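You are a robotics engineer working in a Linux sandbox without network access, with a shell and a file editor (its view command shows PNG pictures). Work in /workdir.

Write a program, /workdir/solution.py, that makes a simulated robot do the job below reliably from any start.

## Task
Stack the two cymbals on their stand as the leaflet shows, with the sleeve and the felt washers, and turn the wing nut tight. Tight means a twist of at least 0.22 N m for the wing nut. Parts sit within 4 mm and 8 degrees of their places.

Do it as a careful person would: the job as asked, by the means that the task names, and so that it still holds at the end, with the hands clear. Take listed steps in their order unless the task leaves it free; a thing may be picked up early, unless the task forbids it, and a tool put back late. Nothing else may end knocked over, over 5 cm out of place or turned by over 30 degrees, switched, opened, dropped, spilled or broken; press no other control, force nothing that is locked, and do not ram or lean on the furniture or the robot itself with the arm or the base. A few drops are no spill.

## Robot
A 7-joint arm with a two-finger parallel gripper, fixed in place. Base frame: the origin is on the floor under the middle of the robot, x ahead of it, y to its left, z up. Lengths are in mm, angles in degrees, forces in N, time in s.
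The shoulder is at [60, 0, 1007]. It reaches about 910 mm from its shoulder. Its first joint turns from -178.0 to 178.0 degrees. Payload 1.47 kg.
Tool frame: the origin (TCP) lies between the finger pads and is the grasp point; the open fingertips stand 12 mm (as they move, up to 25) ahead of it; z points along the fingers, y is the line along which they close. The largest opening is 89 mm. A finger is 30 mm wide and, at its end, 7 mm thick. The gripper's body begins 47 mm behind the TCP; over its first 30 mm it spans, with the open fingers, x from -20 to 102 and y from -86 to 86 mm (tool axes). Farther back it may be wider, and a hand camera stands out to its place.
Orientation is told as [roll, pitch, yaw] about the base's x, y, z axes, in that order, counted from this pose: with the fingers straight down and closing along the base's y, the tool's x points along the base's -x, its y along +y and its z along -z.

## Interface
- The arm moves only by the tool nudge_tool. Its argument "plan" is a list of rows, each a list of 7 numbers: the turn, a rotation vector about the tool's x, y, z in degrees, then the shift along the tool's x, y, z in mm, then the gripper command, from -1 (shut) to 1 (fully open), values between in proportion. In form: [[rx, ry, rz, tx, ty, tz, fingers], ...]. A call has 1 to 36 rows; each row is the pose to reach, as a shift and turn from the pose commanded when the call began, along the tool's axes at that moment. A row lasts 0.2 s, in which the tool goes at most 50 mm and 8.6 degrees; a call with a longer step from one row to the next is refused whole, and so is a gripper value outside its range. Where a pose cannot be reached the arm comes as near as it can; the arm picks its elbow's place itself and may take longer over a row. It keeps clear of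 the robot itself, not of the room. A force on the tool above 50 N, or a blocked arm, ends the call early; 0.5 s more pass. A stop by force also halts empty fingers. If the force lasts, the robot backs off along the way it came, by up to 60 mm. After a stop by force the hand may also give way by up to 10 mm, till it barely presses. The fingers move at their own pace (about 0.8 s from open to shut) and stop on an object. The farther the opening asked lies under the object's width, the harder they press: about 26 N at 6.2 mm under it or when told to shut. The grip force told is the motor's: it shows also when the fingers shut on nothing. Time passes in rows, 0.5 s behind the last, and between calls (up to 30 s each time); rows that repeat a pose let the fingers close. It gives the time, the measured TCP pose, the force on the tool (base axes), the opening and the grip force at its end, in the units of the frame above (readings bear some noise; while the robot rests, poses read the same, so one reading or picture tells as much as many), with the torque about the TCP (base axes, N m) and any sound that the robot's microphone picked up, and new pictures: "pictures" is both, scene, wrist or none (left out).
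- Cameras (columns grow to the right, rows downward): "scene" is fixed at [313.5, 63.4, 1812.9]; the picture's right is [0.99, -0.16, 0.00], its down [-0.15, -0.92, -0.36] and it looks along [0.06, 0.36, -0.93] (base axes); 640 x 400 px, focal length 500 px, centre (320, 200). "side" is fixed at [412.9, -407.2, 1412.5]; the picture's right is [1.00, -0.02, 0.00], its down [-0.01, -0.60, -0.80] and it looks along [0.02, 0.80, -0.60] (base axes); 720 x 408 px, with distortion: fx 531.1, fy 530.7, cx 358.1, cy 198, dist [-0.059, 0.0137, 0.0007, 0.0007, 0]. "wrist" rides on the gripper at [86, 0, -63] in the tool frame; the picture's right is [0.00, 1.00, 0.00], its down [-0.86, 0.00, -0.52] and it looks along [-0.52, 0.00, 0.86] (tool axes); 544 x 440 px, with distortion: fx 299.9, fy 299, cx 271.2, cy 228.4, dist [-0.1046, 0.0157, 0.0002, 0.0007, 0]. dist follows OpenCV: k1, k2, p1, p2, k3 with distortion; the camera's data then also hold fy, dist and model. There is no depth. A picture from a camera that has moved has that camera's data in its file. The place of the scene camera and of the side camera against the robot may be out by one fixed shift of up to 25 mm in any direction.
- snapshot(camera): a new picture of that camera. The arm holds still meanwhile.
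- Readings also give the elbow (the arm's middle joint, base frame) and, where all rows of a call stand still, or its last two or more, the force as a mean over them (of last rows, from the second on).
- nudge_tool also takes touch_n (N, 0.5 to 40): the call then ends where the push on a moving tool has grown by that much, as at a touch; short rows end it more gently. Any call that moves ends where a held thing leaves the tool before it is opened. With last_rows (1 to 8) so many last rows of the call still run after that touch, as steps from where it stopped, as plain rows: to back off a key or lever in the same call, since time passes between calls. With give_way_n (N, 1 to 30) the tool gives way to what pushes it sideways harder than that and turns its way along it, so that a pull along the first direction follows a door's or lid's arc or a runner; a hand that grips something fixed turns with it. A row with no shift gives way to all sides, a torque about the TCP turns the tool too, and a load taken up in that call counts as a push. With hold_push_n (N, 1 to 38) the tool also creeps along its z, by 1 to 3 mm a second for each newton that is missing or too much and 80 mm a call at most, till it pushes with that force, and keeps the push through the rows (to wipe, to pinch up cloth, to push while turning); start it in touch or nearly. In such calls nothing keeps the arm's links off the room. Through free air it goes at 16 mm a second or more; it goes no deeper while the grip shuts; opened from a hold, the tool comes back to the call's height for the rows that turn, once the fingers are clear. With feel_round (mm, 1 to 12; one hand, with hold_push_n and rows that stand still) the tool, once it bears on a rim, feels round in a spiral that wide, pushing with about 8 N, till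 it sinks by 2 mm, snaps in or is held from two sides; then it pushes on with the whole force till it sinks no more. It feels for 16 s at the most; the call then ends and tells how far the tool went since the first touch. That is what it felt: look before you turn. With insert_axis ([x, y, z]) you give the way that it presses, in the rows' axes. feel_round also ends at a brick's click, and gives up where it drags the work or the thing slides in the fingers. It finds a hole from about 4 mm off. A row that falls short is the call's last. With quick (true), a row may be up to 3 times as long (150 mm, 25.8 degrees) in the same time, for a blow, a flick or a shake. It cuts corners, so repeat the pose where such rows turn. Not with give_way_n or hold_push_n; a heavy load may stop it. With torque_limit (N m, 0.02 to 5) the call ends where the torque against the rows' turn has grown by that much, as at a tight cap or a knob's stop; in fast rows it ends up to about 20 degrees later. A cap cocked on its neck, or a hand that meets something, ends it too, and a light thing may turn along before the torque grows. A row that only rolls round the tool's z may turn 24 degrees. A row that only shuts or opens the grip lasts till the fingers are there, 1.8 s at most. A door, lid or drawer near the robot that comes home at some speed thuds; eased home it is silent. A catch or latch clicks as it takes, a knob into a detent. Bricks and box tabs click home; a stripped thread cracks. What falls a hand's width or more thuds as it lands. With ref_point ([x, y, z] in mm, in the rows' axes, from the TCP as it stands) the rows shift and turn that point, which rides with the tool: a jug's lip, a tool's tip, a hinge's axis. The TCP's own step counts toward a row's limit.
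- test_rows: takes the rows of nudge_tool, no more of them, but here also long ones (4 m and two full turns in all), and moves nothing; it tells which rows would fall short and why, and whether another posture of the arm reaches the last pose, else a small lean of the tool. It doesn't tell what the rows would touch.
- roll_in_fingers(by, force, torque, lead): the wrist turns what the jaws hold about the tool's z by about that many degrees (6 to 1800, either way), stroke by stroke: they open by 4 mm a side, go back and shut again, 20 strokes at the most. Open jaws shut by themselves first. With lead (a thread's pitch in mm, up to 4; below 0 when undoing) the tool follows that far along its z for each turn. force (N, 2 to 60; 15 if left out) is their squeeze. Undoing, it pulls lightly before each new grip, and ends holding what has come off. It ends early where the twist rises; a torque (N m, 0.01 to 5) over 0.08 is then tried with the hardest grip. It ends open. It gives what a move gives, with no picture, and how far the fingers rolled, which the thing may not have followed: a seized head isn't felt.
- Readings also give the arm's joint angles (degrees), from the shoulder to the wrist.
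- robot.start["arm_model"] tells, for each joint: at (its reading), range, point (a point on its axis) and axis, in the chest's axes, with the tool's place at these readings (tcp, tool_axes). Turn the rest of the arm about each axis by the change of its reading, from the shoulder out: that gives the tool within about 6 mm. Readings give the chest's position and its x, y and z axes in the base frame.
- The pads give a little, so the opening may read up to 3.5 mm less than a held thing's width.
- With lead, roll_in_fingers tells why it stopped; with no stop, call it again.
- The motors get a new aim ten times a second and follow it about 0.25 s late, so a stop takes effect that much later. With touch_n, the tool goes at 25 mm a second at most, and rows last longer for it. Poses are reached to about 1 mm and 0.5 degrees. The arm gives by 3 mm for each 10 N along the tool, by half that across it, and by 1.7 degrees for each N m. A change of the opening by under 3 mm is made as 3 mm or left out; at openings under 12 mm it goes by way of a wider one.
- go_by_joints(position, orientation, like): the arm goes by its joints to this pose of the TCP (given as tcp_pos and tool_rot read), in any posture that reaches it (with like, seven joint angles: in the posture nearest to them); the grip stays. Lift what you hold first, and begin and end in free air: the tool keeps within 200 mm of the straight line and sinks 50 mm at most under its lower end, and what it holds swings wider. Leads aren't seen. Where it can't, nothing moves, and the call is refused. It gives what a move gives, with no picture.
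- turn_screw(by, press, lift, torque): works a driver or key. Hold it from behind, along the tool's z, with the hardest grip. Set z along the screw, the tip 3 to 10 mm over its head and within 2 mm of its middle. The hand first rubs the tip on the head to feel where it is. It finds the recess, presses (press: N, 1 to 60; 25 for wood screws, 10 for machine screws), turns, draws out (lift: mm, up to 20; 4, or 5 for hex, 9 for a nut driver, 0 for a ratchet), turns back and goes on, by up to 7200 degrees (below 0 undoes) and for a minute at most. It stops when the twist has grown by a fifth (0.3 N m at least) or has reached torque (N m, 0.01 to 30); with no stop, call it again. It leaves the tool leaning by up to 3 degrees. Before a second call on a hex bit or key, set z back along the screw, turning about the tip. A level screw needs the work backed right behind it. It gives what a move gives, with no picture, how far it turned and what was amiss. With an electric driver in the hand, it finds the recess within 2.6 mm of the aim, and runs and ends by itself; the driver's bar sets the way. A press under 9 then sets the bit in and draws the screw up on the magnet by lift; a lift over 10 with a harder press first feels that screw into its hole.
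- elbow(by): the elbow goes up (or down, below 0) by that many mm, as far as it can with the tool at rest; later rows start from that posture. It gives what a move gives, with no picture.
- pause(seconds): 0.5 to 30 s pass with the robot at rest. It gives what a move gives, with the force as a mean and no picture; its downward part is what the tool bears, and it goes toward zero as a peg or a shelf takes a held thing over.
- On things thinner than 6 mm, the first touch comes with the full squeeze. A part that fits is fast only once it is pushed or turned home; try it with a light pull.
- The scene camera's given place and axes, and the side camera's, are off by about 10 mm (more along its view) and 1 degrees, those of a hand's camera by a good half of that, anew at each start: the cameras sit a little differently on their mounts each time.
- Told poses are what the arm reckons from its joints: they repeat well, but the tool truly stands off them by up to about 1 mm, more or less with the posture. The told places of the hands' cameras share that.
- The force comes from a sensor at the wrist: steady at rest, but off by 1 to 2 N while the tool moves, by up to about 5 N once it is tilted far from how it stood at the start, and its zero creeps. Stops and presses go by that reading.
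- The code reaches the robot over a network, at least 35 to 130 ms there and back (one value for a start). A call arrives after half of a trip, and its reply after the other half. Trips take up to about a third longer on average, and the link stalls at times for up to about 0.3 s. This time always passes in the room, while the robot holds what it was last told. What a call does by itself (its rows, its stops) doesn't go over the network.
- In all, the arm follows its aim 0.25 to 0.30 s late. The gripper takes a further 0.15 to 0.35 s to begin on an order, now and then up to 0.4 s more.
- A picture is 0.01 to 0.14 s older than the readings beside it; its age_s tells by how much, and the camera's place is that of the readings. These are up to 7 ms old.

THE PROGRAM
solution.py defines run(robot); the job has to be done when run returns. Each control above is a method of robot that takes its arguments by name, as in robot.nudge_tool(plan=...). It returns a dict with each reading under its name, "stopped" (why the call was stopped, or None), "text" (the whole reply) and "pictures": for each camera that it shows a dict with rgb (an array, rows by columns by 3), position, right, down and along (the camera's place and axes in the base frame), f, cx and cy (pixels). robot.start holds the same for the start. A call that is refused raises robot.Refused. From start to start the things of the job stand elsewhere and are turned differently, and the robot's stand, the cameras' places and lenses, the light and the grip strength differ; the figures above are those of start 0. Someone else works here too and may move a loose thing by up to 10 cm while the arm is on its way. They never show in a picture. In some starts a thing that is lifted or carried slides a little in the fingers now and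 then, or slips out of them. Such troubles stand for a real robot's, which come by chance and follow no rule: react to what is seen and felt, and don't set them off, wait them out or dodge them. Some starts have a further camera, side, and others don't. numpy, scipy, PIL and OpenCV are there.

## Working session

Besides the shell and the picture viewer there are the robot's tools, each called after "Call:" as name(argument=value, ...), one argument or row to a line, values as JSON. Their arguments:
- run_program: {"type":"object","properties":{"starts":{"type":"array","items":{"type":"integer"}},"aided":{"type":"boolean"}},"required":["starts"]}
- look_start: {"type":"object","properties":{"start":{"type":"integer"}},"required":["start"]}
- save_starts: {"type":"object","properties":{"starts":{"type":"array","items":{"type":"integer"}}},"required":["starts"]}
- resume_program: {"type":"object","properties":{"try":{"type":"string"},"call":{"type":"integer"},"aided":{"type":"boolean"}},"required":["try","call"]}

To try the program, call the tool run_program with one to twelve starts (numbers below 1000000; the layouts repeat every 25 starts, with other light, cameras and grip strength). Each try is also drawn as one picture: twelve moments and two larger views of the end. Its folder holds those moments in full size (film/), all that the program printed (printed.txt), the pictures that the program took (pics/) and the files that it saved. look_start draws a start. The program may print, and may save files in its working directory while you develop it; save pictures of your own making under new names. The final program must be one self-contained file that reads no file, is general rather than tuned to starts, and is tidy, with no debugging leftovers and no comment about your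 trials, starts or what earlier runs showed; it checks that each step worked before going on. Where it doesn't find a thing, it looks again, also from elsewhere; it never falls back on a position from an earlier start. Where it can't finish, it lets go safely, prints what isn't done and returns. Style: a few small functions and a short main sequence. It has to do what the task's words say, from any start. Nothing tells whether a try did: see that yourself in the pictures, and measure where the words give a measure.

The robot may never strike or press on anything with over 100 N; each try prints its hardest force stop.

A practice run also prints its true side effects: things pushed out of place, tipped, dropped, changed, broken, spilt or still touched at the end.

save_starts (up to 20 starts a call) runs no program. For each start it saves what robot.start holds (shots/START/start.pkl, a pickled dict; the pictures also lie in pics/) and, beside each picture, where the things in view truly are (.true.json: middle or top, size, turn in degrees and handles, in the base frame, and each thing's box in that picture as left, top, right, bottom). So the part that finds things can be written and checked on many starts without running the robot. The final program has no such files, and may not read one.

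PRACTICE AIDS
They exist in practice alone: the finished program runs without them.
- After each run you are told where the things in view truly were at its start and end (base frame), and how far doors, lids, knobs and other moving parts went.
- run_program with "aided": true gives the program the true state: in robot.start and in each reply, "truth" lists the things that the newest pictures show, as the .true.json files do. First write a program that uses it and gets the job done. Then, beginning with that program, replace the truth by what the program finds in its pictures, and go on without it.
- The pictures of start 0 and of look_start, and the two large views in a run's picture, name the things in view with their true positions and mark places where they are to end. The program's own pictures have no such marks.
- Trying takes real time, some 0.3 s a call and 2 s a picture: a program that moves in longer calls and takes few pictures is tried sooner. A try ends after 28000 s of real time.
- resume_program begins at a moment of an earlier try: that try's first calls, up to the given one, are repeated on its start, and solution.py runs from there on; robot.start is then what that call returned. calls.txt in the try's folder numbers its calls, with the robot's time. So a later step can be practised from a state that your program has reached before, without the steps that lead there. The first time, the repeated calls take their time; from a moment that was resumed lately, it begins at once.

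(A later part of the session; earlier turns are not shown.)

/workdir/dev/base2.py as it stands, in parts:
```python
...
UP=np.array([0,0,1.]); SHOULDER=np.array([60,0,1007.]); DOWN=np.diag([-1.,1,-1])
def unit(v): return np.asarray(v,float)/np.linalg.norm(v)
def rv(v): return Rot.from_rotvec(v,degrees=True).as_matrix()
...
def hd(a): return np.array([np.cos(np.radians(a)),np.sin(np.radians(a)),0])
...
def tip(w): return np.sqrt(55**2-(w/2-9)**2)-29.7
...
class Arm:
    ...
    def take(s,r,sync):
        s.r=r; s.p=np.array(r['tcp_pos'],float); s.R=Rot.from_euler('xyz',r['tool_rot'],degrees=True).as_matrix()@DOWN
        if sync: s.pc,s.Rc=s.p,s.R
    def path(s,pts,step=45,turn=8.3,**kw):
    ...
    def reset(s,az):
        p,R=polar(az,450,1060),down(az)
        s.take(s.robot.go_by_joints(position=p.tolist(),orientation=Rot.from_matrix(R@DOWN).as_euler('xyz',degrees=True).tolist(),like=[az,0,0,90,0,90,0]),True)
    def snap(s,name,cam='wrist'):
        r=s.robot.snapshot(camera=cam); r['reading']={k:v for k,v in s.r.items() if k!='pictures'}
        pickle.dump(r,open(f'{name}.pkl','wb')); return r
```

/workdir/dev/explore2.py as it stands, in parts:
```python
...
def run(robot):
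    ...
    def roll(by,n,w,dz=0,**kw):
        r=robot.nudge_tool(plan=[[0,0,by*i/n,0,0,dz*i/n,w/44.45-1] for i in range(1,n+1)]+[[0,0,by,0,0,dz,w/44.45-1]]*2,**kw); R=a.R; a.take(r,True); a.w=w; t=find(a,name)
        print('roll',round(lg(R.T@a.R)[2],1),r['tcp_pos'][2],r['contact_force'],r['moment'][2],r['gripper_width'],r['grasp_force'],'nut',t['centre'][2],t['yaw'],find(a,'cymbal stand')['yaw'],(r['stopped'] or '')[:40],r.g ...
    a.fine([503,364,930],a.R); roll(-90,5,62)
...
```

View /workdir/dev/v.png

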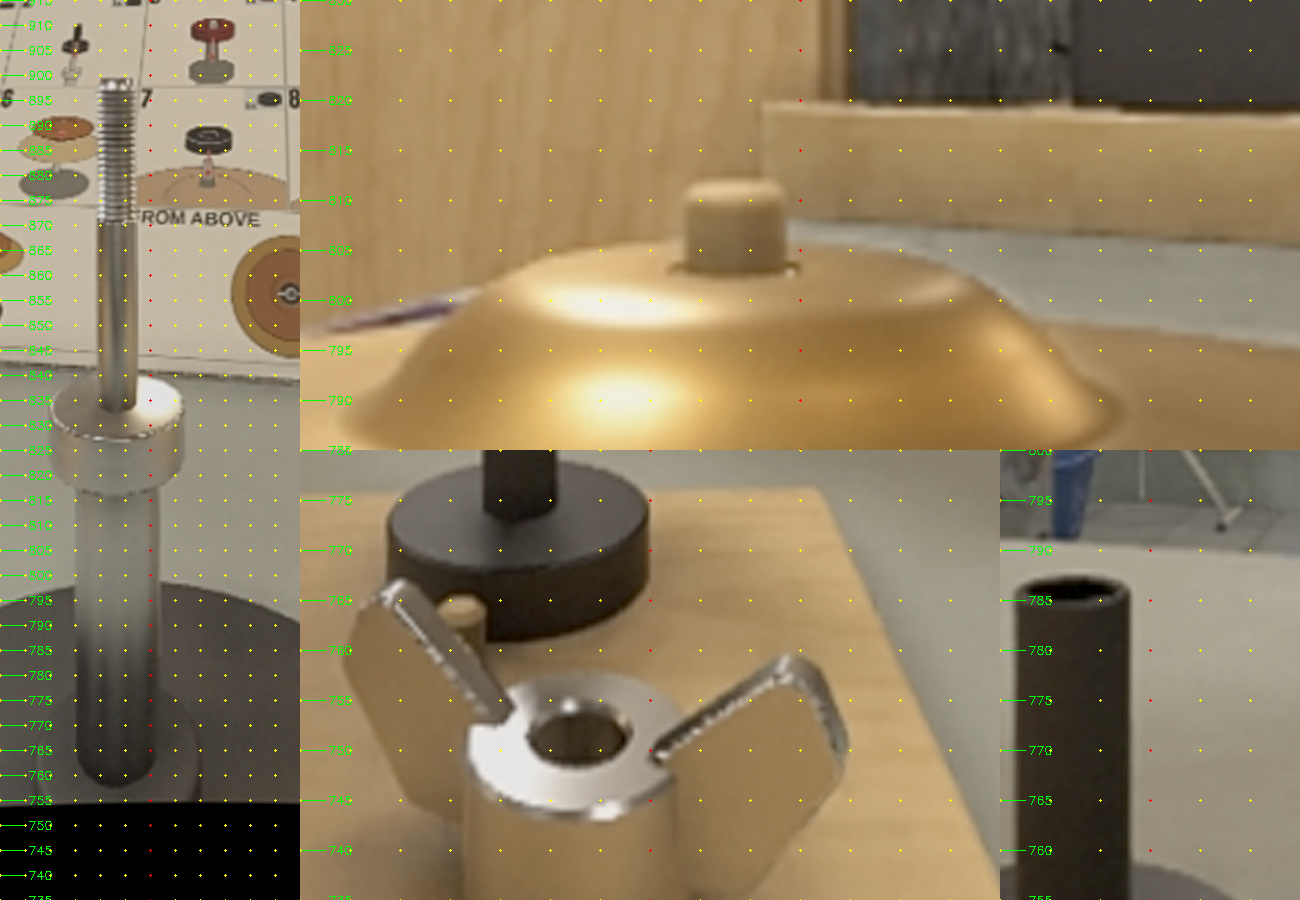

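View /workdir/dev/v2.png

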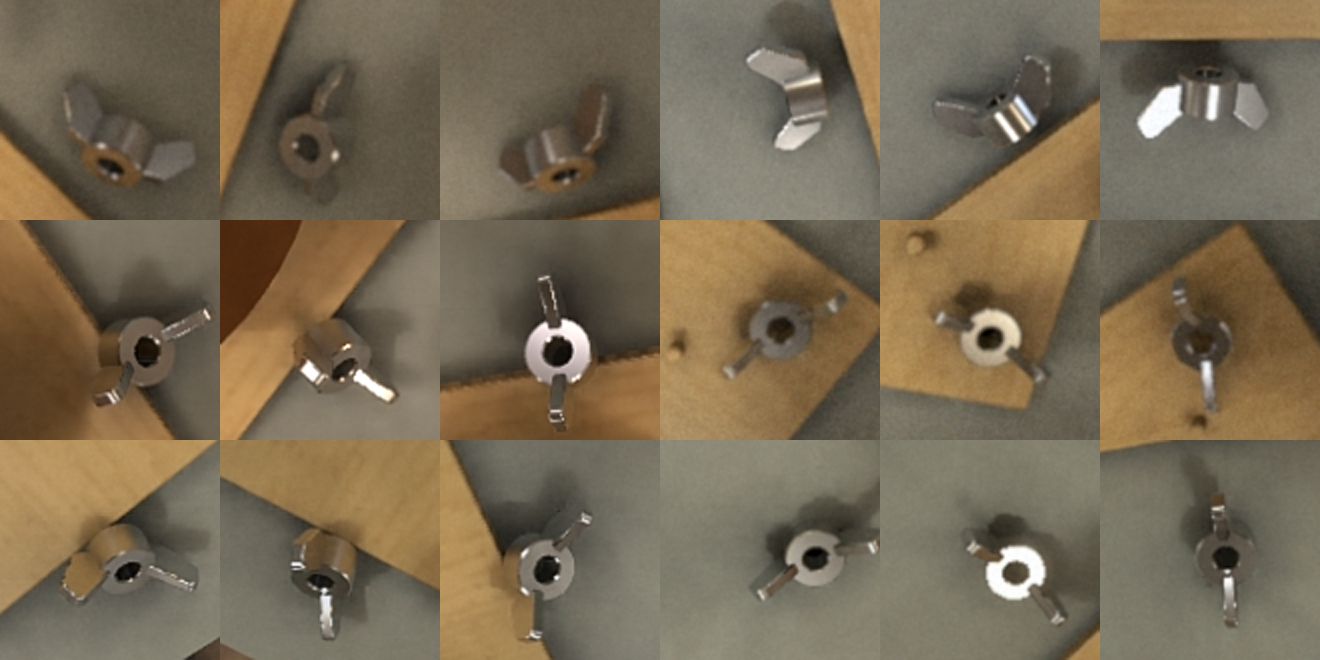

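```bash
cd /workdir; cat > dev/vis.py <<'E'
from scipy.spatial import ConvexHull
def ring(r, z):
    return [r * hd(a) + UP * z for a in np.linspace(0, 360, int(20 + r * .8), endpoint=False)]
def drum(r, z0, z1, r1=None):
    return np.array(ring(r, z0) + ring(r, z1)) * ([1, 1, 1] if r1 is None else 1)
class Shape:
    """A union of convex pieces, kept as face planes and as points along the edges."""
    def __init__(s, *pieces, gap=2.5):
        s.corners, s.planes, rows = np.vstack(pieces), [], []
        for V in pieces:
            hull = ConvexHull(V)
            s.planes.append(np.unique(hull.equations.round(3), axis=0))
            for f, k in np.ndindex(hull.neighbors.shape):
                g = hull.neighbors[f, k]
                n, m = hull.equations[[f, g], :3]
                a, b = V[np.delete(hull.simplices[f], k)]
                if f < g and n @ m < .9999:
                    count = int(np.linalg.norm(b - a) / gap + .6)
                    rows += [(a + (b - a) * (i + .5) / count, unit(b - a), n, m) for i in range(count)]
        s.X, s.T, s.n, s.m = np.moveaxis(rows, 1, 0)
        s.sharp = (s.n * s.m).sum(1) < .7
    def edges(s, eye):
        d = eye - s.X
        a, b = (s.n * d).sum(1) > 0, (s.m * d).sum(1) > 0
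        i = np.flatnonzero((a != b) | (a & s.sharp))
        for P in s.planes:
            rate = d[i] @ P[:, :3].T
            t = -(s.X[i] @ P[:, :3].T + P[:, 3]) / np.where(rate == 0, 1e-9, rate)
            i = i[np.where(rate < 0, t, 0).max(1) + .002 > np.where(rate >= 0, t, 1).min(1)]
        return s.X[i], s.T[i]
def finger(w, side):
    return np.array([[x, side * (w / 2 + y), tip(w) - z] for x in (-15, 15) for y, z in ((0, 0), (7, 0), (13, 22), (0, 38), (42, 60), (15, 70))])
class View:
    def __init__(s, pic, p, R, w, mount):
        s.pic, s.p, s.R, s.mount = pic, p, R, mount
        s.rgb = cv2.GaussianBlur(pic['rgb'].astype('f4'), (0, 0), .8)
        root = np.sqrt(s.rgb / np.median(s.rgb))
        g = cv2.Sobel(root, -1, 1, 0) + 1j * cv2.Sobel(root, -1, 0, 1)
        s.edge = (g * g).mean(2).astype('c8') / 64
        s.free = np.pad(np.ones(np.subtract(s.edge.shape, 6), 'u1'), 3)
        for side in (-1, 1):
            hull = cv2.convexHull(s.pixels(p + finger(w, side) @ R.T).astype('i4'))
            cv2.fillConvexPoly(s.free, hull, 0); cv2.polylines(s.free, [hull], True, 0, 10)
        s.edge *= s.free
        s.soft = {}
    def frame(s, change=0):
        m = s.mount + change
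        axes = np.array([s.pic[k] for k in ('right', 'down', 'along')]).T
        return s.pic['position'] + axes @ m[3:], axes @ rv(m[:3])
    def pixels(s, X, change=0):
        eye, axes = s.frame(change)
        q = (X - eye) @ axes
        x, y = np.moveaxis(np.clip(q[..., :2] / np.maximum(q[..., 2:], 1), -1.6, 1.6), -1, 0)
        k1, k2, p1, p2, k3 = s.pic['dist']; r = x * x + y * y
        k = 1 + r * (k1 + r * (k2 + r * k3)) + 2 * (p1 * y + p2 * x)
        return np.stack([(x * k + p2 * r) * s.pic['f'] + s.pic['cx'], (y * k + p1 * r) * s.pic['fy'] + s.pic['cy']], -1)
    def outline(s, shape, p, R):
        X, T = shape.edges((s.frame()[0] - p) @ R)
        X = p + X @ R.T
        uv = s.pixels(X)
        n = (s.pixels(X + T @ R.T) - uv) @ [[0, 1], [-1, 0]]
        keep = sample(s.free, uv) > 0
        return X[keep], uv[keep], (n / (np.linalg.norm(n, axis=1)[:, None] + 1e-9))[keep]
    def agreement(s, uv, n, blur):
        if blur not in s.soft:
            e = s.edge / (abs(s.edge) + EDGE ** 2)
            s.soft[blur] = cv2.GaussianBlur(e.view('f4').reshape(*e.shape, 2), (0, 0), blur).view('c8')[..., 0]
        return (sample(s.soft[blur], uv) * (n @ [1, -1j]) ** 2).real
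    def offsets(s, uv, n, span):
        t = np.arange(-span - 1, span + 1.1, .5)
        e = (sample(s.edge, uv[:, None] + t[:, None] * n[:, None]) * ((n @ [1, -1j]) ** 2)[:, None]).real
        e = np.sqrt(np.maximum(e, 0))
        a, b, c = e[:, :-4], e[:, 2:-2], e[:, 4:]
        peak = b * (b >= e[:, 1:-3]) * (b >= e[:, 3:-1]) * np.exp(-(t[2:-2] / span) ** 2)
        k = np.arange(len(e)), peak.argmax(1)
        shift = np.clip((c[k] - a[k]) / (4 * b[k] - 2 * a[k] - 2 * c[k] + 1e-9), -.5, .5)
        return t[2:-2][k[1]] + shift, peak[k] ** 2 / (peak[k] ** 2 + EDGE ** 2)
EDGE = .015
def sample(image, uv):
    if uv.size == 0: return np.zeros(uv.shape[:-1])
    if np.iscomplexobj(image):
        return np.ascontiguousarray(sample(image.view('f4').reshape(*image.shape, 2), uv)).view('c8')[..., 0]
    out = cv2.remap(image, uv.astype('f4').reshape(len(uv), -1, 2), None, cv2.INTER_LINEAR)
    return out.reshape(uv.shape[:-1] + image.shape[2:])
def score(shape, views, p, R, blur=.6):
    a = np.concatenate([v.agreement(*v.outline(shape, p, R)[1:], blur) for v in views])
    return a.sum() / (len(a) + 20)
def fit(shape, views, p, R, slack=(30, 30, 30, 20, 20, 20), spans=(5, 4, 3, 2, 2, 2), tune=False, axes=np.eye(3)):
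    """Gauss-Newton on edge offsets; slack bounds turn (deg) and shift (mm) softly, tune also frees the mount."""
    stiff = np.r_[1 / np.array(slack, float), np.repeat([1, .1], 3) if tune else []] ** 2
    total = np.r_[np.zeros(6), views[0].mount if tune else []]
    for span in spans:
        H, g = np.diag(stiff), -stiff * total
        for v in views:
            X, uv, n = v.outline(shape, p, R)
            if len(X) < 5: continue
            d, w = v.offsets(uv, n, span)
            w = w / (1 + (d / (.25 * span)) ** 2)
            moves = [np.cross(a, X - p) * np.pi / 180 for a in axes.T] + list(axes.T)
            J = [v.pixels(X + .1 * m) for m in moves] + [v.pixels(X, .1 * e) for e in np.eye(6) if tune]
            J = ((np.array(J) - uv) * n).sum(2) * 10
            H += (J * w) @ J.T; g += (J * w) @ d
        step = np.linalg.solve(H, g); total += step
        p, R = p + axes @ step[3:6], rv(axes @ step[:3]) @ R
        if tune: views[0].mount += step[6:]
    return p, R
def search(shape, views, near, poses, span, step, blur):
    """For each (height, turn) the best place on a grid round near; best first."""
    t = np.arange(-span, span + .1, step)
    grid = np.array([[x, y, 0] for x in t for y in t]); found = []
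    for z, R in poses:
        p = np.r_[near[:2], z]; total, count = np.zeros(len(grid)), 20
        for v in views:
            X, uv, n = v.outline(shape, p, R)
            k = len(X) // 70 + 1
            if len(X):
                total += k * v.agreement(v.pixels(X[::k] + grid[:, None]), n[::k], blur).sum(1); count += len(X)
        found.append((total.max() / count, p + grid[total.argmax()], R))
    return sorted(found, key=lambda f: -f[0])
E
cat > dev/off.py <<'E'
import glob,os,time,sys
exec(open('/workdir/dev/base2.py').read()); exec(open('/workdir/dev/vis.py').read())
RUNS=sorted(glob.glob('/workdir/runs/01[45]_*'))
def load(f,mount):
    d=pickle.load(open(f,'rb')); r=d['reading']
    v=View(d['pictures']['wrist'],np.array(r['tcp_pos']),Rot.from_euler('xyz',r['tool_rot'],degrees=True).as_matrix()@DOWN,r['gripper_width'],mount); v.truth=d.get('truth'); v.name=os.path.basename(f)[:-4]; return v
def tru(v,name): return [t for t in v.truth if t['name']==name]
def draw(v,items,size=120,zoom=3,c=None):
    im=np.ascontiguousarray(v.pic['rgb'][:,:,::-1]); im=(255*(im/255.)**.8).astype('u1')
    c=v.pixels(items[0][1] if c is None else c); o=np.round(c-size/2)
    im=cv2.warpAffine(im,np.array([[zoom,0,-o[0]*zoom],[0,zoom,-o[1]*zoom]],float),(int(size*zoom),int(size*zoom)),flags=cv2.INTER_CUBIC)
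    for s,p,R in items:
        for q in v.outline(s,p,R)[1]: cv2.circle(im,tuple(int(x) for x in (q-o)*zoom*16),12,(0,255,0),-1,cv2.LINE_AA,4)
    cv2.putText(im,v.name,(3,12),0,.4,(0,255,255)); return im
def sheet(ims,cols,f='v.png'):
    while len(ims)%cols: ims.append(ims[0]*0)
    cv2.imwrite('/workdir/dev/'+f,np.vstack([np.hstack(ims[i:i+cols]) for i in range(0,len(ims),cols)]))
I3=np.eye(3)
E
cat > dev/t1.py <<'E'
exec(open('/workdir/dev/off.py').read())
BASE=Shape(drum(81.5,0,8),gap=6); STAND=Shape(drum(81.5,0,8),drum(13,95,105),drum(4,105,167),gap=2)
ims=[]
for d in RUNS[:4]:
    m=np.zeros(6); V=[load(f'{d}/stand{k}.pkl',m) for k in range(8)]; t0=time.time()
    c=np.array(tru(V[-1],'cymbal stand')[0]['centre'])
    p,R=fit(BASE,V,np.r_[c[:2],740],I3,slack=(1e-3,1e-3,1e-3,30,30,5),spans=(20,15,10,6,4,3),tune=True); print(p.round(2),m.round(2),score(BASE,V,p,R))
    p,R=fit(STAND,V,p,I3,slack=(1e-3,1e-3,1e-3,30,30,5),spans=(4,3,2,2,2),tune=True)
    print(d[-7:],c,p.round(2),m.round(2),score(STAND,V,p,R),time.time()-t0)
    print([ (fit(STAND,[v],p,I3,slack=(1e-3,1e-3,1e-3,30,30,1e-3))[0]-p)[:2].round(2).tolist() for v in V])
    if not ims: ims=[draw(v,[(STAND,p,R)],230,2,p+UP*60) for v in V]
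sheet(ims,4)
E
python3 dev/t1.py
```

```text
[530.47 418.28 740.83] [-0.25  0.75 -0.38 -5.29 -2.58  4.37] 0.8843842807805842
start31 [530. 418. 823.] [530.44 418.3  740.72] [-0.14  0.59 -0.48 -4.38 -1.98  4.43] 0.787338367679425 0.17986083030700684
[[0.13, 0.41], [0.03, 0.08], [0.12, -0.23], [0.07, -0.03], [0.01, 0.17], [-0.13, -0.03], [0.14, -0.17], [-0.23, 0.02]]
[557.51 294.25 740.71] [-0.05 -0.28 -0.15 -0.1  -2.23 -1.09] 0.8866912415892897
start43 [557. 294. 823.] [557.55 294.29 740.23] [-0.1  -0.22 -0.07 -0.52 -2.65 -0.82] 0.7889467497806334 0.19085144996643066
[[0.08, -0.22], [-0.69, -0.26], [-0.42, 0.58], [0.27, 0.41], [0.05, -0.7], [0.18, -0.11], [0.1, 0.06], [-0.01, -0.07]]
[456.29 346.97 741.99] [-0.28 -0.27  0.05 -2.31 -2.64  9.52] 0.8904822885328144
start51 [457. 346. 823.] [456.31 346.99 741.85] [-0.22 -0.27  0.05 -2.32 -2.37  9.58] 0.8049212205611149 0.22385883331298828
[[0.18, -0.15], [-0.03, 0.04], [-0.17, -0.12], [-0.01, 0.15], [-0.06, 0.03], [0.11, 0.08], [0.01, -0.25], [0.01, 0.18]]
[616.41 322.23 740.24] [-0.24  0.22  0.27 -1.4   4.45 -8.93] 0.8822474115105541
start52 [616. 321. 823.] [616.38 322.24 740.16] [-0.2   0.02  0.17 -0.15  4.68 -8.9 ] 0.7771351533303652 0.18420958518981934
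[[0.12, -0.36], [0.02, 0.45], [0.23, -0.26], [-0.13, -0.21], [-0.13, -0.07], [-0.18, 0.11], [0.27, -0.05], [-0.1, 0.5]]
```

View /workdir/dev/v.png

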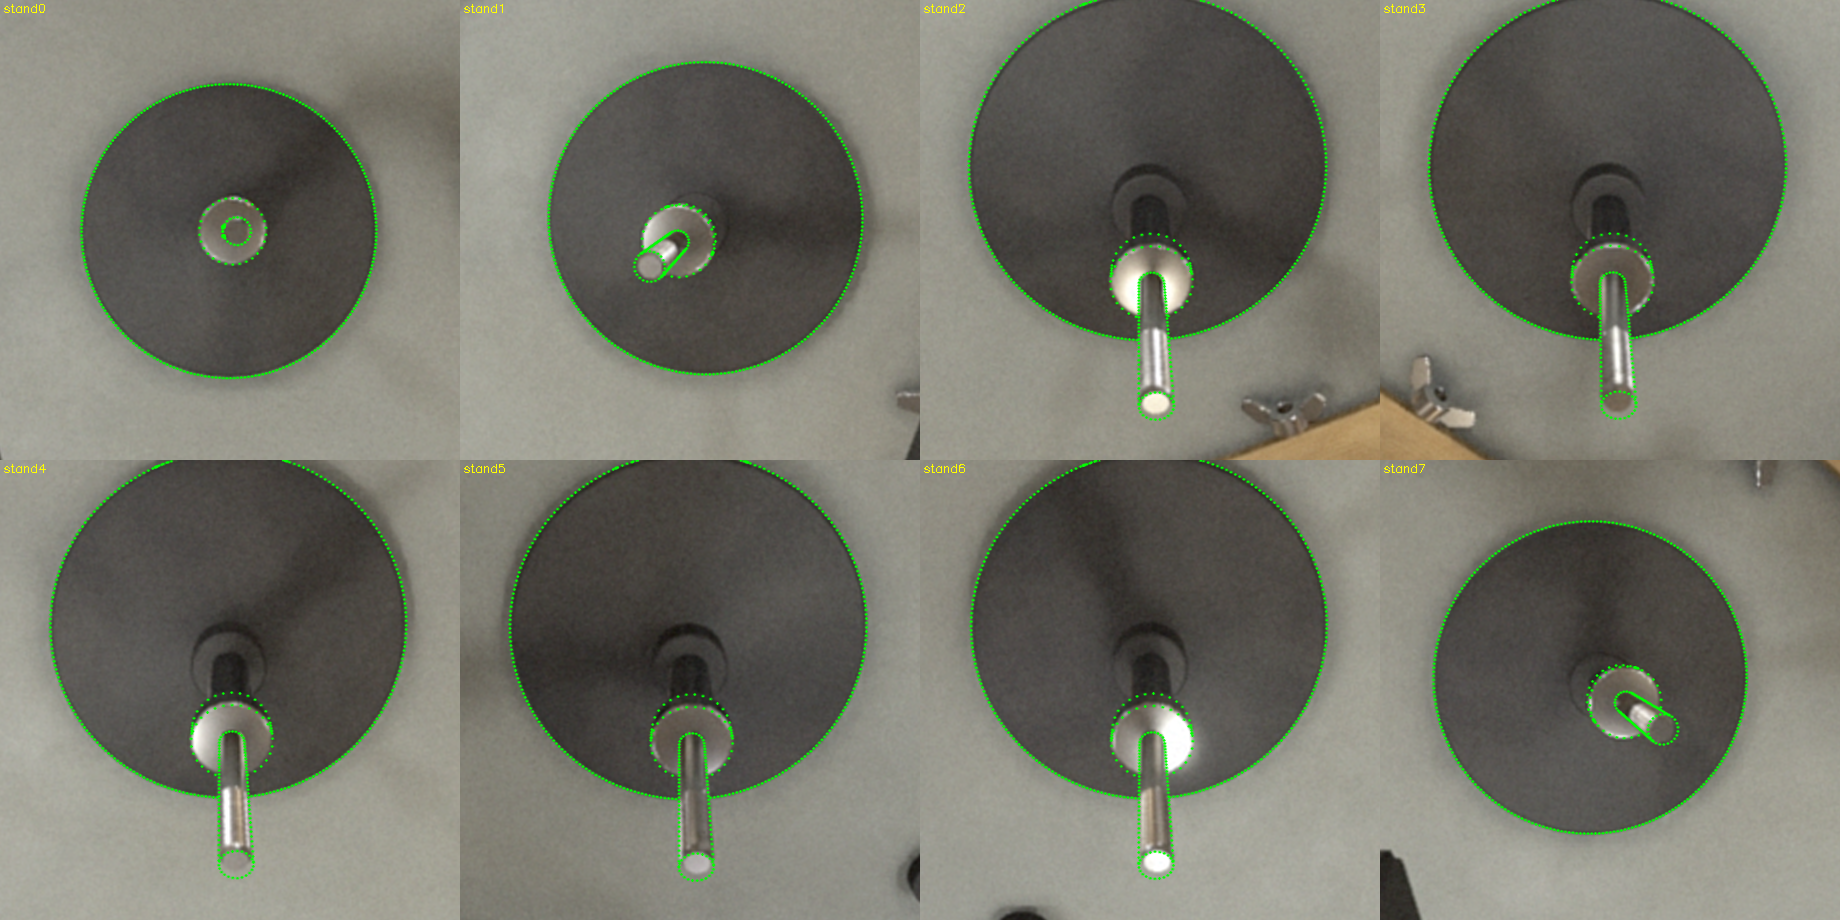

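```bash
cd /workdir; python3 - <<'E'
import re
s=open('dev/vis.py').read()
s=s.replace('''def drum(r, z0, z1, r1=None):
    return np.array(ring(r, z0) + ring(r, z1)) * ([1, 1, 1] if r1 is None else 1)''','''def lathe(*profile):
    angles = np.linspace(0, 360, int(20 + .8 * profile[0][0]), endpoint=False)
    return np.array([r * hd(a) + UP * z for r, z in profile for a in angles])
def drum(r, z0, z1):
    return lathe((r, z0), (r, z1))''')
s=re.sub(r'def ring.*?\n.*?\n','',s,count=1)
open('dev/vis.py','w').write(s)
E
cat > dev/t2.py <<'E'
exec(open('/workdir/dev/off.py').read())
from scipy.optimize import minimize
good=[d for d in RUNS if d[-2:] not in('55','66','72')][:8]
D=[]
BASE=Shape(drum(81.5,0,8),gap=6); FIX=(1e-3,1e-3,1e-3,30,30,5)
for d in good:
    m=np.zeros(6); V=[load(f'{d}/stand{k}.pkl',m) for k in range(8)]
    c=np.array(tru(V[-1],'cymbal stand')[0]['centre'])
    p,R=fit(BASE,V,np.r_[c[:2],740],I3,slack=FIX,spans=(20,15,10,6,4,3),tune=True); D.append((V,p,c))
def mk(x): return Shape(lathe((x[0],0),(x[0],x[1])),drum(x[2],104.9,105),lathe((x[3],137),(x[3],166.2),(x[4],167)),gap=2)
def f(x,show=False):
    S=mk(x); r=[]; Z=[]
    for V,p,c in D:
        p,R=fit(S,V,p,I3,slack=FIX,spans=(4,3,2,2),tune=True); Z.append(np.r_[p-np.r_[c[:2],740],V[0].mount])
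        for v in V:
            X,uv,n=v.outline(S,p,R); d,w=v.offsets(uv,n,2); r.append(np.c_[np.hypot(*(X-p)[:,:2].T),(X-p)[:,2],d*np.sign(((uv-v.pixels(np.c_[np.tile(p[:2],(len(X),1)),X[:,2]]))*n).sum(1)),w])
    r=np.vstack(r)
    print(x,np.mean(Z,0).round(2),np.std(Z,0).round(2))
    for lo,hi in [(-1,1),(2,20),(100,110),(138,165),(165,166.5),(166.6,168)]:
        q=r[(r[:,1]>lo)&(r[:,1]<hi)&(r[:,3]>.5)]; print('   ',lo,len(q),np.median(q[:,2]).round(2),np.median(abs(q[:,2])).round(2),end='')
    print()
for x in ([81.5,8,13,4,3.2],[81.5,6,13,4,3.2],[81.5,10,13,3.8,3.2],[81.3,8,12.8,3.7,3.2]): f(x)
E
python3 dev/t2.py
```

```text
[81.5, 8, 13, 4, 3.2] [ 0.05  0.64  1.01  0.01  0.12  0.11 -1.71  2.87 -2.88] [0.61 0.33 0.59 0.11 0.31 0.33 2.14 4.3  8.09]
    -1 554 -0.15 0.25    2 16166 0.02 0.16    100 2458 0.25 0.5    138 1310 -0.34 0.6    165 759 -0.74 0.88    166.6 0 nan nan
[81.5, 6, 13, 4, 3.2] [ 0.06  0.65  3.05  0.24  0.1   0.09 -1.57  4.19 -2.81] [0.62 0.32 0.66 0.13 0.29 0.34 2.27 4.44 8.06]
    -1 430 -0.16 0.27    2 16081 0.03 0.17    100 2442 0.22 0.65    138 1192 -0.35 0.62    165 498 -1.13 1.25    166.6 0 nan nan
[81.5, 10, 13, 3.8, 3.2] [ 0.03  0.63 -0.77 -0.21  0.12  0.11 -1.69  1.72 -3.08] [0.6  0.33 0.52 0.13 0.29 0.33 2.4  4.26 8.08]
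    -1 652 -0.14 0.26    2 16243 -0.0 0.15    100 2459 0.25 0.39    138 1399 -0.1 0.63    165 545 -0.15 0.72    166.6 1276 0.06 0.71
[81.3, 8, 12.8, 3.7, 3.2] [ 0.05  0.63  1.28  0.03  0.12  0.11 -1.71  2.98 -2.39] [0.61 0.33 0.56 0.13 0.28 0.33 2.35 4.28 8.06]
    -1 536 -0.18 0.28    2 16168 0.03 0.16    100 2454 0.47 0.57    138 1323 -0.05 0.55    165 539 -0.53 0.88    166.6 1167 -0.4 0.7
numpy/_core/fromnumeric.py:3860: RuntimeWarning: Mean of empty slice.
  return _methods._mean(a, axis=axis, dtype=dtype,
numpy/_core/_methods.py:144: RuntimeWarning: invalid value encountered in scalar divide
  ret = ret.dtype.type(ret / rcount)
```

```bash
cd /workdir; sed -i 's|/ gap + .6)|/ gap + .85)|' dev/vis.py; cat > dev/shapes.py <<'E'
def hole(r, z): return drum(r, z - .02, z + .02)
def wing(side, P=((7.5, 13), (19.5, 23), (22.5, 21.5), (24.5, 15.5), (17, 5), (9.5, 3)), t=1.8):
    return np.array([[side * x, y, z] for x, z in P for y in (-t, t)])
BASE = Shape(drum(81.5, 0, 9), gap=6)
STAND = Shape(drum(81.5, 0, 9), hole(13.1, 105), lathe((3.8, 137), (3.8, 166.2), (3.2, 167)), gap=2)
FELT = Shape(drum(19, 0, 12), hole(7, 12))
SLEEVE = Shape(drum(19, 0, 10), drum(5.7, 10, 44))
NUT = Shape(drum(10.4, 0, 13), hole(4.2, 0), hole(4.2, 13), wing(1), wing(-1), gap=2)
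LARGE = Shape(lathe((100, 1), (20, 12)), gap=6)
SMALL = Shape(lathe((75, 1), (20, 9)), gap=6)
def resting(shape, turns, table=740):
    out = []
    for tilt, headings, spins in turns:
        for h in np.arange(headings) * 360 / headings:
            for spin in np.arange(spins) * 180 / spins:
                R = rv(UP * h) @ rv([tilt, 0, 0]) @ rv(UP * spin)
                out += [(table + board - (shape.corners @ R[2]).min(), R) for board in ((0,) if 0 < tilt < 60 else (0, 9))]
    return out
TURNS = {FELT: [(0, 1, 1), (22, 6, 1), (90, 12, 1)], SLEEVE: [(0, 1, 1), (22, 8, 1), (111, 18, 1)],
         NUT: [(0, 1, 12), (28, 6, 12), (90, 24, 1), (129, 24, 1), (180, 1, 12)]}
def tilt_of(R): return np.degrees(np.arccos(np.clip(R[2, 2], -1, 1)))
E
cat >> dev/off.py <<'E'
exec(open('/workdir/dev/shapes.py').read())
FIX=(1e-3,1e-3,1e-3,30,30,5)
def calib(d):
    f=d+'/mount.npy'
    if os.path.exists(f): return np.load(f)
    m=np.zeros(6); V=[load(f'{d}/stand{k}.pkl',m) for k in range(8)]
    C=[tru(v,'cymbal stand')[0]['centre'] for v in V]; V=[v for v,c in zip(V,C) if c==C[-1]]
    p,R=fit(BASE,V,np.r_[C[-1][:2],740],I3,slack=FIX,spans=(20,15,10,6,4,3),tune=True)
    p,R=fit(STAND,V,p,I3,slack=FIX,spans=(4,3,2,2,2),tune=True); np.save(f,m); return m
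NAMES={'red':('red felt washer',FELT,6),'black':('black felt washer',FELT,6),'sleeve':('cymbal sleeve',SLEEVE,22),'wing':('wing nut',NUT,11.5),'large':('large cymbal',LARGE,11),'small':('small cymbal',SMALL,9.5)}
def groups(d,kind):
    m=calib(d)
    for f in sorted(glob.glob(f'{d}/{kind}*_0.pkl')):
        V=[load(g,m) for g in sorted(glob.glob(f[:-5]+'*.pkl'))]; aim=V[0].p+V[0].R[:,2]*115
        yield V,min([t for v in V for t in tru(v,NAMES[kind][0])],key=lambda t:np.linalg.norm(t['centre']-aim))
E
cat > dev/t3.py <<'E'
exec(open('/workdir/dev/off.py').read())
ims=[]
for kind in sys.argv[1:]:
  name,S,h=NAMES[kind]
  for d in RUNS:
    for V,t in groups(d,kind):
        t0=time.time(); c=np.array(t['centre'])
        if S in TURNS:
            C=search(S,V,c+[5,-4,0],resting(S,TURNS[S]),24,2,2)[:12]
            F=[fit(S,V,p,R) for _,p,R in C]; sc=[score(S,V,*f) for f in F]; k=np.argmax(sc); p,R=F[k]
        else: p,R=fit(S,V,c-UP*h,I3); k=0; sc=[score(S,V,p,R)]
        print(d[-2:],kind,(p+R[:,2]*h-c).round(1),'tilt',t['tilt'],tilt_of(R).round(1),'yaw',round((np.degrees(np.arctan2(R[1,0],R[0,0]))-t['yaw']+90)%180-90) if S is NUT else '','sc %.2f'%sc[k],k,'t %.1f'%(time.time()-t0))
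        ims+=[draw(v,[(S,p,R)],70,3,p+R[:,2]*h) for v in V]
sheet(ims,9)
E
python3 dev/t3.py sleeve red large small
```

```text
31 sleeve [ 0.6  0.7 -1.1] tilt 0 1.2 yaw  sc 0.73 1 t 0.7
43 sleeve [ 0.4 -0.3 -2.3] tilt 0 1.4 yaw  sc 0.67 1 t 0.7
51 sleeve [-0.5  1.3  1.3] tilt 0 1.6 yaw  sc 0.71 2 t 0.6
52 sleeve [ 1.   2.  -0.2] tilt 26 23.2 yaw  sc 0.69 0 t 0.7
53 sleeve [-1.3  0.3 -1.3] tilt 23 25.3 yaw  sc 0.68 0 t 0.8
55 sleeve [-0.7 -0.1  0. ] tilt 0 2.2 yaw  sc 0.71 0 t 0.6
58 sleeve [ 0.9  0.2 -1. ] tilt 25 24.0 yaw  sc 0.69 0 t 0.7
59 sleeve [-0.7  1.6  1.4] tilt 0 2.2 yaw  sc 0.73 0 t 0.8
62 sleeve [-0.  -1.  -0.4] tilt 17 20.3 yaw  sc 0.64 0 t 1.0
63 sleeve [-0.8  0.4  1.2] tilt 0 1.8 yaw  sc 0.74 0 t 1.1
66 sleeve [ 0.7 -0.1  1.5] tilt 0 1.4 yaw  sc 0.66 2 t 1.1
72 sleeve [ 0.   0.6 -1.5] tilt 0 1.8 yaw  sc 0.73 1 t 1.1
73 sleeve [-1.1 -1.8  0.8] tilt 0 1.8 yaw  sc 0.75 0 t 0.9
74 sleeve [ 1.  -0.   0.6] tilt 0 2.6 yaw  sc 0.69 0 t 0.9
31 red [ 0.6  0.1 -1. ] tilt 0 0.7 yaw  sc 0.88 0 t 0.7
43 red [ 0.6  0.  -0.8] tilt 0 1.7 yaw  sc 0.79 0 t 0.7
51 red [-0.8  0.4  0.2] tilt 28 28.2 yaw  sc 0.79 0 t 0.7
52 red [ 0.   1.9 -1.2] tilt 18 18.9 yaw  sc 0.83 0 t 0.6
53 red [ 0.5  1.  -0.2] tilt 0 2.2 yaw  sc 0.88 0 t 0.7
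55 red [ 0.6 -0.1  0.1] tilt 0 0.9 yaw  sc 0.88 0 t 0.6
58 red [ 0.2 -0.3 -0.7] tilt 0 1.1 yaw  sc 0.86 0 t 0.7
59 red [-0.5  1.   0.9] tilt 0 1.1 yaw  sc 0.67 4 t 0.7
62 red [0.  0.1 0.1] tilt 0 0.8 yaw  sc 0.85 0 t 0.6
63 red [-1.  -0.1  1. ] tilt 0 1.2 yaw  sc 0.85 0 t 0.7
66 red [ 0.1 -0.9 -0.1] tilt 0 0.6 yaw  sc 0.84 0 t 0.7
72 red [-0.1  0.4 -1.2] tilt 0 0.5 yaw  sc 0.87 0 t 0.6
73 red [0.3 0.8 0.9] tilt 0 1.4 yaw  sc 0.84 0 t 0.7
74 red [0.4 0.  0.4] tilt 0 1.8 yaw  sc 0.88 1 t 0.7
31 large [ 0.   0.4 -0.1] tilt 0 0.2 yaw  sc 0.80 0 t 0.0
43 large [ 0.4 -0.  -0.8] tilt 0 0.3 yaw  sc 0.78 0 t 0.0
51 large [-0.4  0.8  0.6] tilt 0 0.0 yaw  sc 0.80 0 t 0.0
52 large [-0.3  2.   0. ] tilt 0 0.5 yaw  sc 0.76 0 t 0.0
53 large [ 0.1  1.  -0.2] tilt 0 0.5 yaw  sc 0.76 0 t 0.0
55 large [1.2 0.4 0.4] tilt 0 0.3 yaw  sc 0.80 0 t 0.0
58 large [-0.1 -0.2 -0.3] tilt 0 0.6 yaw  sc 0.78 0 t 0.0
59 large [-0.6  0.1  0.9] tilt 0 0.6 yaw  sc 0.76 0 t 0.0
62 large [-0.2  0.4  0.3] tilt 0 0.4 yaw  sc 0.77 0 t 0.0
63 large [-1.6 -0.3  0.7] tilt 0 0.0 yaw  sc 0.79 0 t 0.0
66 large [ 0.2 -1.   0.9] tilt 0 0.2 yaw  sc 0.79 0 t 0.0
72 large [ 0.3  0.6 -0.5] tilt 0 0.1 yaw  sc 0.78 0 t 0.0
73 large [0.5 0.7 1.7] tilt 0 0.2 yaw  sc 0.78 0 t 0.0
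74 large [0.3 0.7 0.6] tilt 0 0.2 yaw  sc 0.79 0 t 0.0
31 small [ 0.1 -0.2  2.1] tilt 0 2.1 yaw  sc 0.72 0 t 0.0
43 small [-0.1 -0.1 -0.6] tilt 0 1.1 yaw  sc 0.78 0 t 0.0
51 small [-0.7 -0.   1.7] tilt 0 0.5 yaw  sc 0.79 0 t 0.0
52 small [0.4 2.  0.2] tilt 0 0.2 yaw  sc 0.79 0 t 0.0
53 small [0.1 0.1 0.6] tilt 0 0.7 yaw  sc 0.79 0 t 0.0
55 small [-0.2  0.2  1.1] tilt 0 0.2 yaw  sc 0.80 0 t 0.0
58 small [ 0.3 -0.2  0.8] tilt 0 0.4 yaw  sc 0.80 0 t 0.0
59 small [-0.5  1.1  1.8] tilt 0 0.2 yaw  sc 0.80 0 t 0.0
62 small [-0.1 -0.   1.7] tilt 0 0.3 yaw  sc 0.79 0 t 0.0
63 small [-1.   0.2  1.2] tilt 0 0.1 yaw  sc 0.80 0 t 0.0
66 small [-0.3 -0.4  1.7] tilt 0 0.3 yaw  sc 0.78 0 t 0.0
72 small [-0.6  0.5  0. ] tilt 0 0.2 yaw  sc 0.79 0 t 0.0
73 small [-0.1 -0.6  2.6] tilt 0 1.4 yaw  sc 0.79 0 t 0.0
74 small [0.5 0.  1.3] tilt 0 0.2 yaw  sc 0.78 0 t 0.0
```

```bash
cd /workdir; python3 dev/t3.py wing
```

```text
31 wing [0.9 0.2 0.4] tilt 90 89.1 yaw -1 sc 0.41 1 t 3.5
43 wing [-0.5  0.7 -0.3] tilt 129 127.7 yaw 0 sc 0.44 0 t 3.3
51 wing [-0.3  0.9  1. ] tilt 37 34.0 yaw 1 sc 0.48 1 t 3.0
52 wing [ 0.8  1.7 -1. ] tilt 0 1.7 yaw 0 sc 0.43 0 t 3.1
53 wing [-0.8  0.4 -1.8] tilt 0 4.8 yaw -7 sc 0.39 3 t 2.9
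55 wing [ 0.6 -0.2  0.7] tilt 0 1.3 yaw 1 sc 0.52 0 t 3.2
58 wing [ 0.6  0.2 -1. ] tilt 0 1.3 yaw 0 sc 0.44 0 t 3.3
59 wing [-1.1  1.3 -0.6] tilt 0 1.6 yaw -1 sc 0.45 0 t 3.3
62 wing [-1.1  0.4 -0.6] tilt 0 2.3 yaw -3 sc 0.43 0 t 3.5
63 wing [-0.5  0.8  0.6] tilt 30 30.3 yaw 1 sc 0.45 1 t 3.4
66 wing [-0.5 -0.6  0. ] tilt 0 1.7 yaw -1 sc 0.49 0 t 3.2
72 wing [-0.1  0.7 -1.7] tilt 12 7.3 yaw -2 sc 0.41 0 t 3.3
73 wing [ 0.3 -0.8  1.3] tilt 0 1.4 yaw 0 sc 0.45 2 t 3.2
74 wing [ 0.9  0.4 -1. ] tilt 0 0.9 yaw 0 sc 0.48 0 t 3.4
```

View /workdir/dev/v.png

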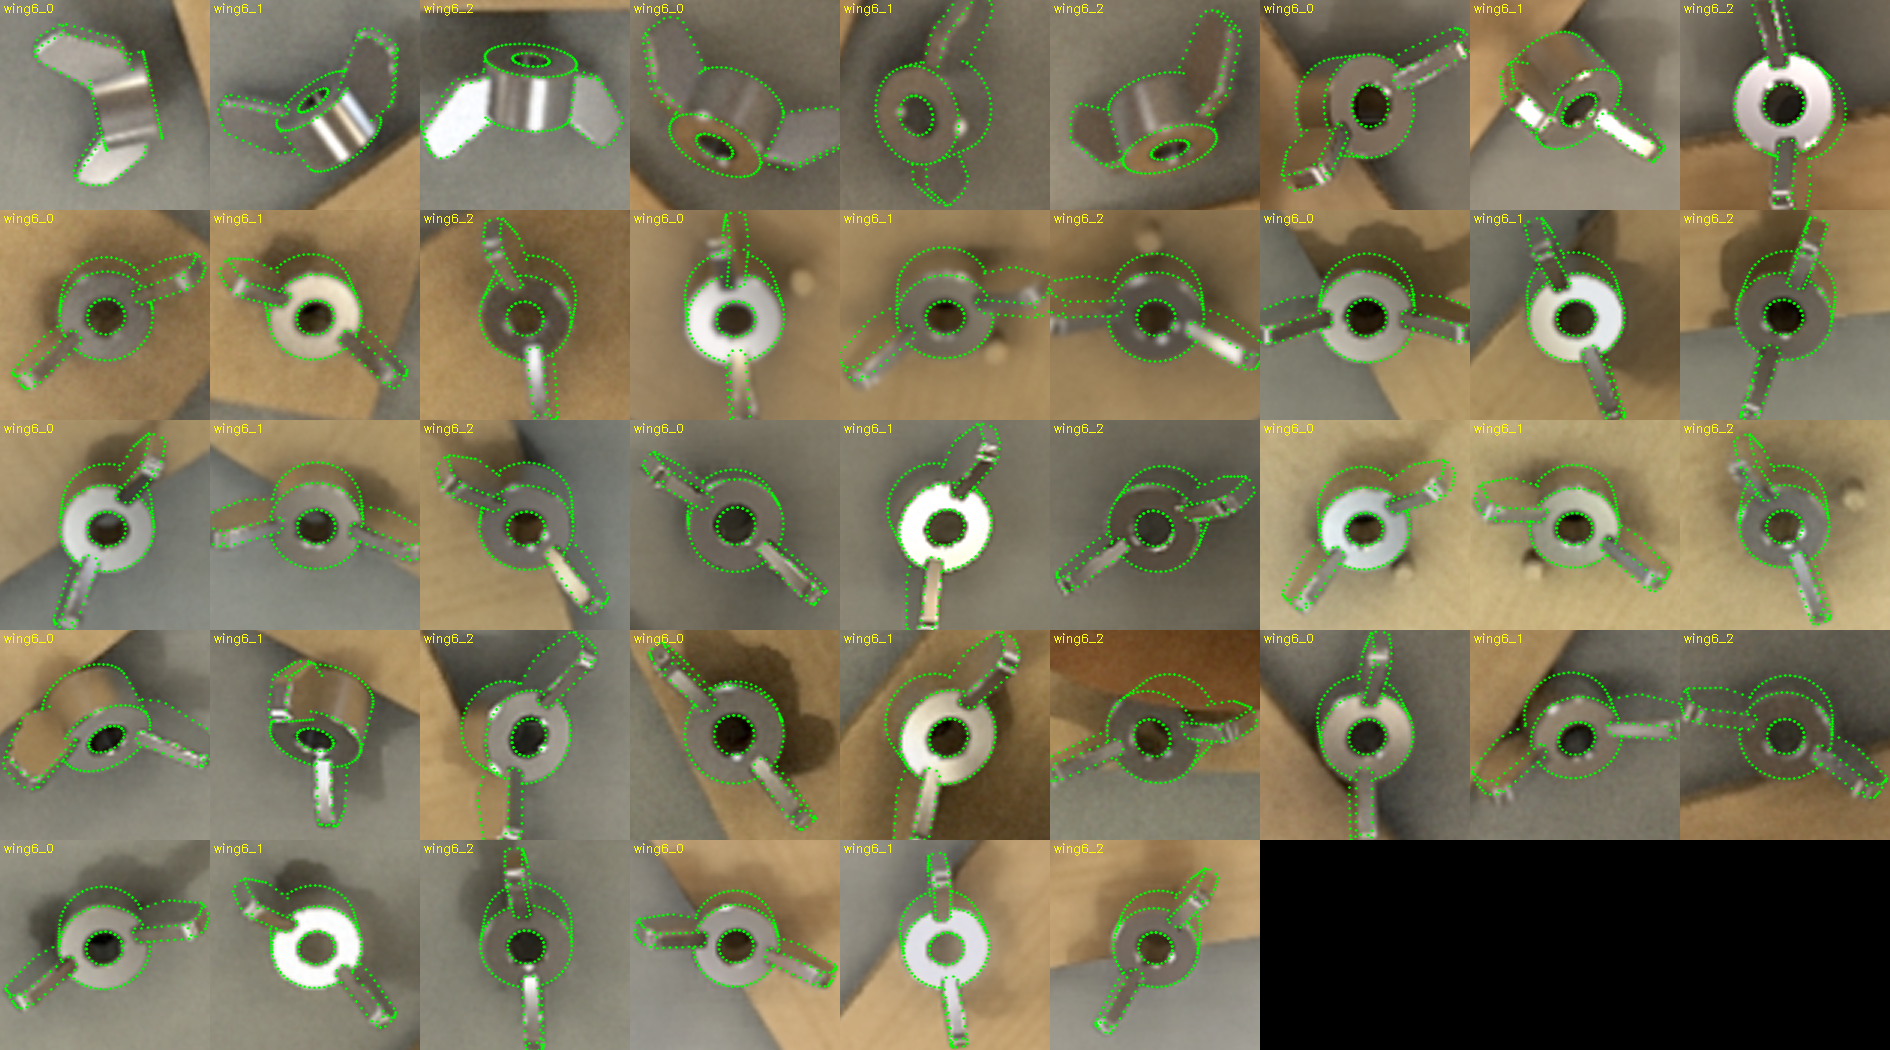

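```bash
cd /workdir; cat > dev/t4.py <<'E'
exec(open('/workdir/dev/off.py').read())
kind=sys.argv[1]; name,S0,h=NAMES[kind]; D=[]
for d in RUNS:
    for V,t in groups(d,kind):
        c=np.array(t['centre']); C=search(S0,V,c,resting(S0,TURNS[S0]),6,2,2)[:8]
        F=[fit(S0,V,p,R,spans=(5,4,3,3,2,2,2,2)) for _,p,R in C]; D.append([V,*max(F,key=lambda f:score(S0,V,*f)),t])
if kind=='wing':
    x=np.array([10.4,10.4,13,4.2,1.8,7.5,19.5,23,22.5,21.5,24.5,15.5,17,5,3.])
    def mk(x):
        P=((x[5],x[2]),x[6:8],x[8:10],x[10:12],x[12:14],(9.5,x[14]))
        return Shape(lathe((x[0],0),(x[1],x[2])),hole(x[3],0),hole(x[3],x[2]),wing(1,P,x[4]),wing(-1,P,x[4]),gap=2)
elif kind=='sleeve':
    x=np.array([19,10,5.7,44.]); mk=lambda x:Shape(drum(x[0],0,x[1]),drum(x[2],x[1],x[3]))
else:
    x=np.array([19,12,7.]); mk=lambda x:Shape(drum(x[0],0,x[1]),hole(x[2],x[1]))
def f(x,keep=False):
    S=mk(x); s=[]
    for e in D:
        p,R=fit(S,e[0],e[1],e[2],spans=(3,2,2)); s.append(score(S,e[0],p,R))
        if keep: e[1:3]=p,R
    return np.mean(s)
for step in (1,.5,.5,.25):
    best=f(x,True)
    for i in range(len(x)):
        for sg in (1,-1):
            y=x.copy(); y[i]+=sg*step*(.4 if x[i]<8 or i==0 else 1); s=f(y)
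            if s>best: x,best=y,s; break
    print(kind,x.round(2).tolist(),round(best,3))
f(x,True); print('tilt err',[round(tilt_of(e[2])-e[3]['tilt'],1).item() for e in D]); E=np.array([e[1]+e[2][:,2]*h-e[3]['centre'] for e in D]); print(E.mean(0).round(2),E.std(0).round(2))
E
export OMP_NUM_THREADS=1; (python3 dev/t4.py wing &  (python3 dev/t4.py sleeve; python3 dev/t4.py black); wait)
```

```text
sleeve [19.0, 9.0, 5.3, 43.0] 0.745
sleeve [18.8, 8.5, 5.1, 43.5] 0.76
sleeve [19.0, 8.5, 4.9, 44.0] 0.777
sleeve [19.1, 8.25, 4.8, 44.25] 0.782
tilt err [0.2, 0.4, 0.2, -0.9, 0.7, 0.7, -0.1, 0.1, 0.5, 1.0, 0.5, 0.8, 0.3, 0.3]
[-0.03  0.14  0.92] [0.53 0.88 0.75]
black [19.0, 11.0, 7.4] 0.786
black [19.0, 10.5, 7.4] 0.788
black [19.0, 10.5, 7.4] 0.788
black [18.9, 10.5, 7.3] 0.788
tilt err [0.6, 0.9, 1.2, 1.7, -0.1, 0.7, 1.7, 1.3, 1.6, 1.4, 1.3, 1.2, 1.0, -0.2, -0.5, -0.6, 1.0, 0.4, 1.0, 0.9, 0.7, 1.3, 1.3, 0.4, 1.2, 0.8, 0.1, 2.1]
[0.08 0.44 1.28] [0.62 0.56 0.67]
wing [10.0, 10.4, 12.0, 4.2, 2.2, 7.1, 18.5, 22.0, 22.5, 22.5, 24.5, 16.5, 17.0, 5.4, 3.0] 0.469
wing [10.0, 10.4, 12.0, 4.0, 2.0, 7.1, 18.5, 22.0, 22.5, 22.0, 24.5, 16.5, 17.0, 5.2, 2.8] 0.476
wing [10.0, 10.4, 12.0, 4.2, 2.0, 7.1, 18.5, 22.0, 22.5, 22.0, 24.0, 16.0, 17.0, 5.4, 2.8] 0.476
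wing [10.1, 10.4, 12.25, 4.2, 2.1, 7.2, 18.5, 22.0, 22.25, 22.0, 24.0, 16.0, 17.0, 5.5, 2.9] 0.478
tilt err [-52.4, -0.1, 0.0, 0.4, 1.0, 1.5, 1.0, 1.5, 1.4, 0.3, 0.7, 0.6, 1.1, 0.9]
[-0.02 -0.22  0.55] [0.71 2.3  1.28]
```

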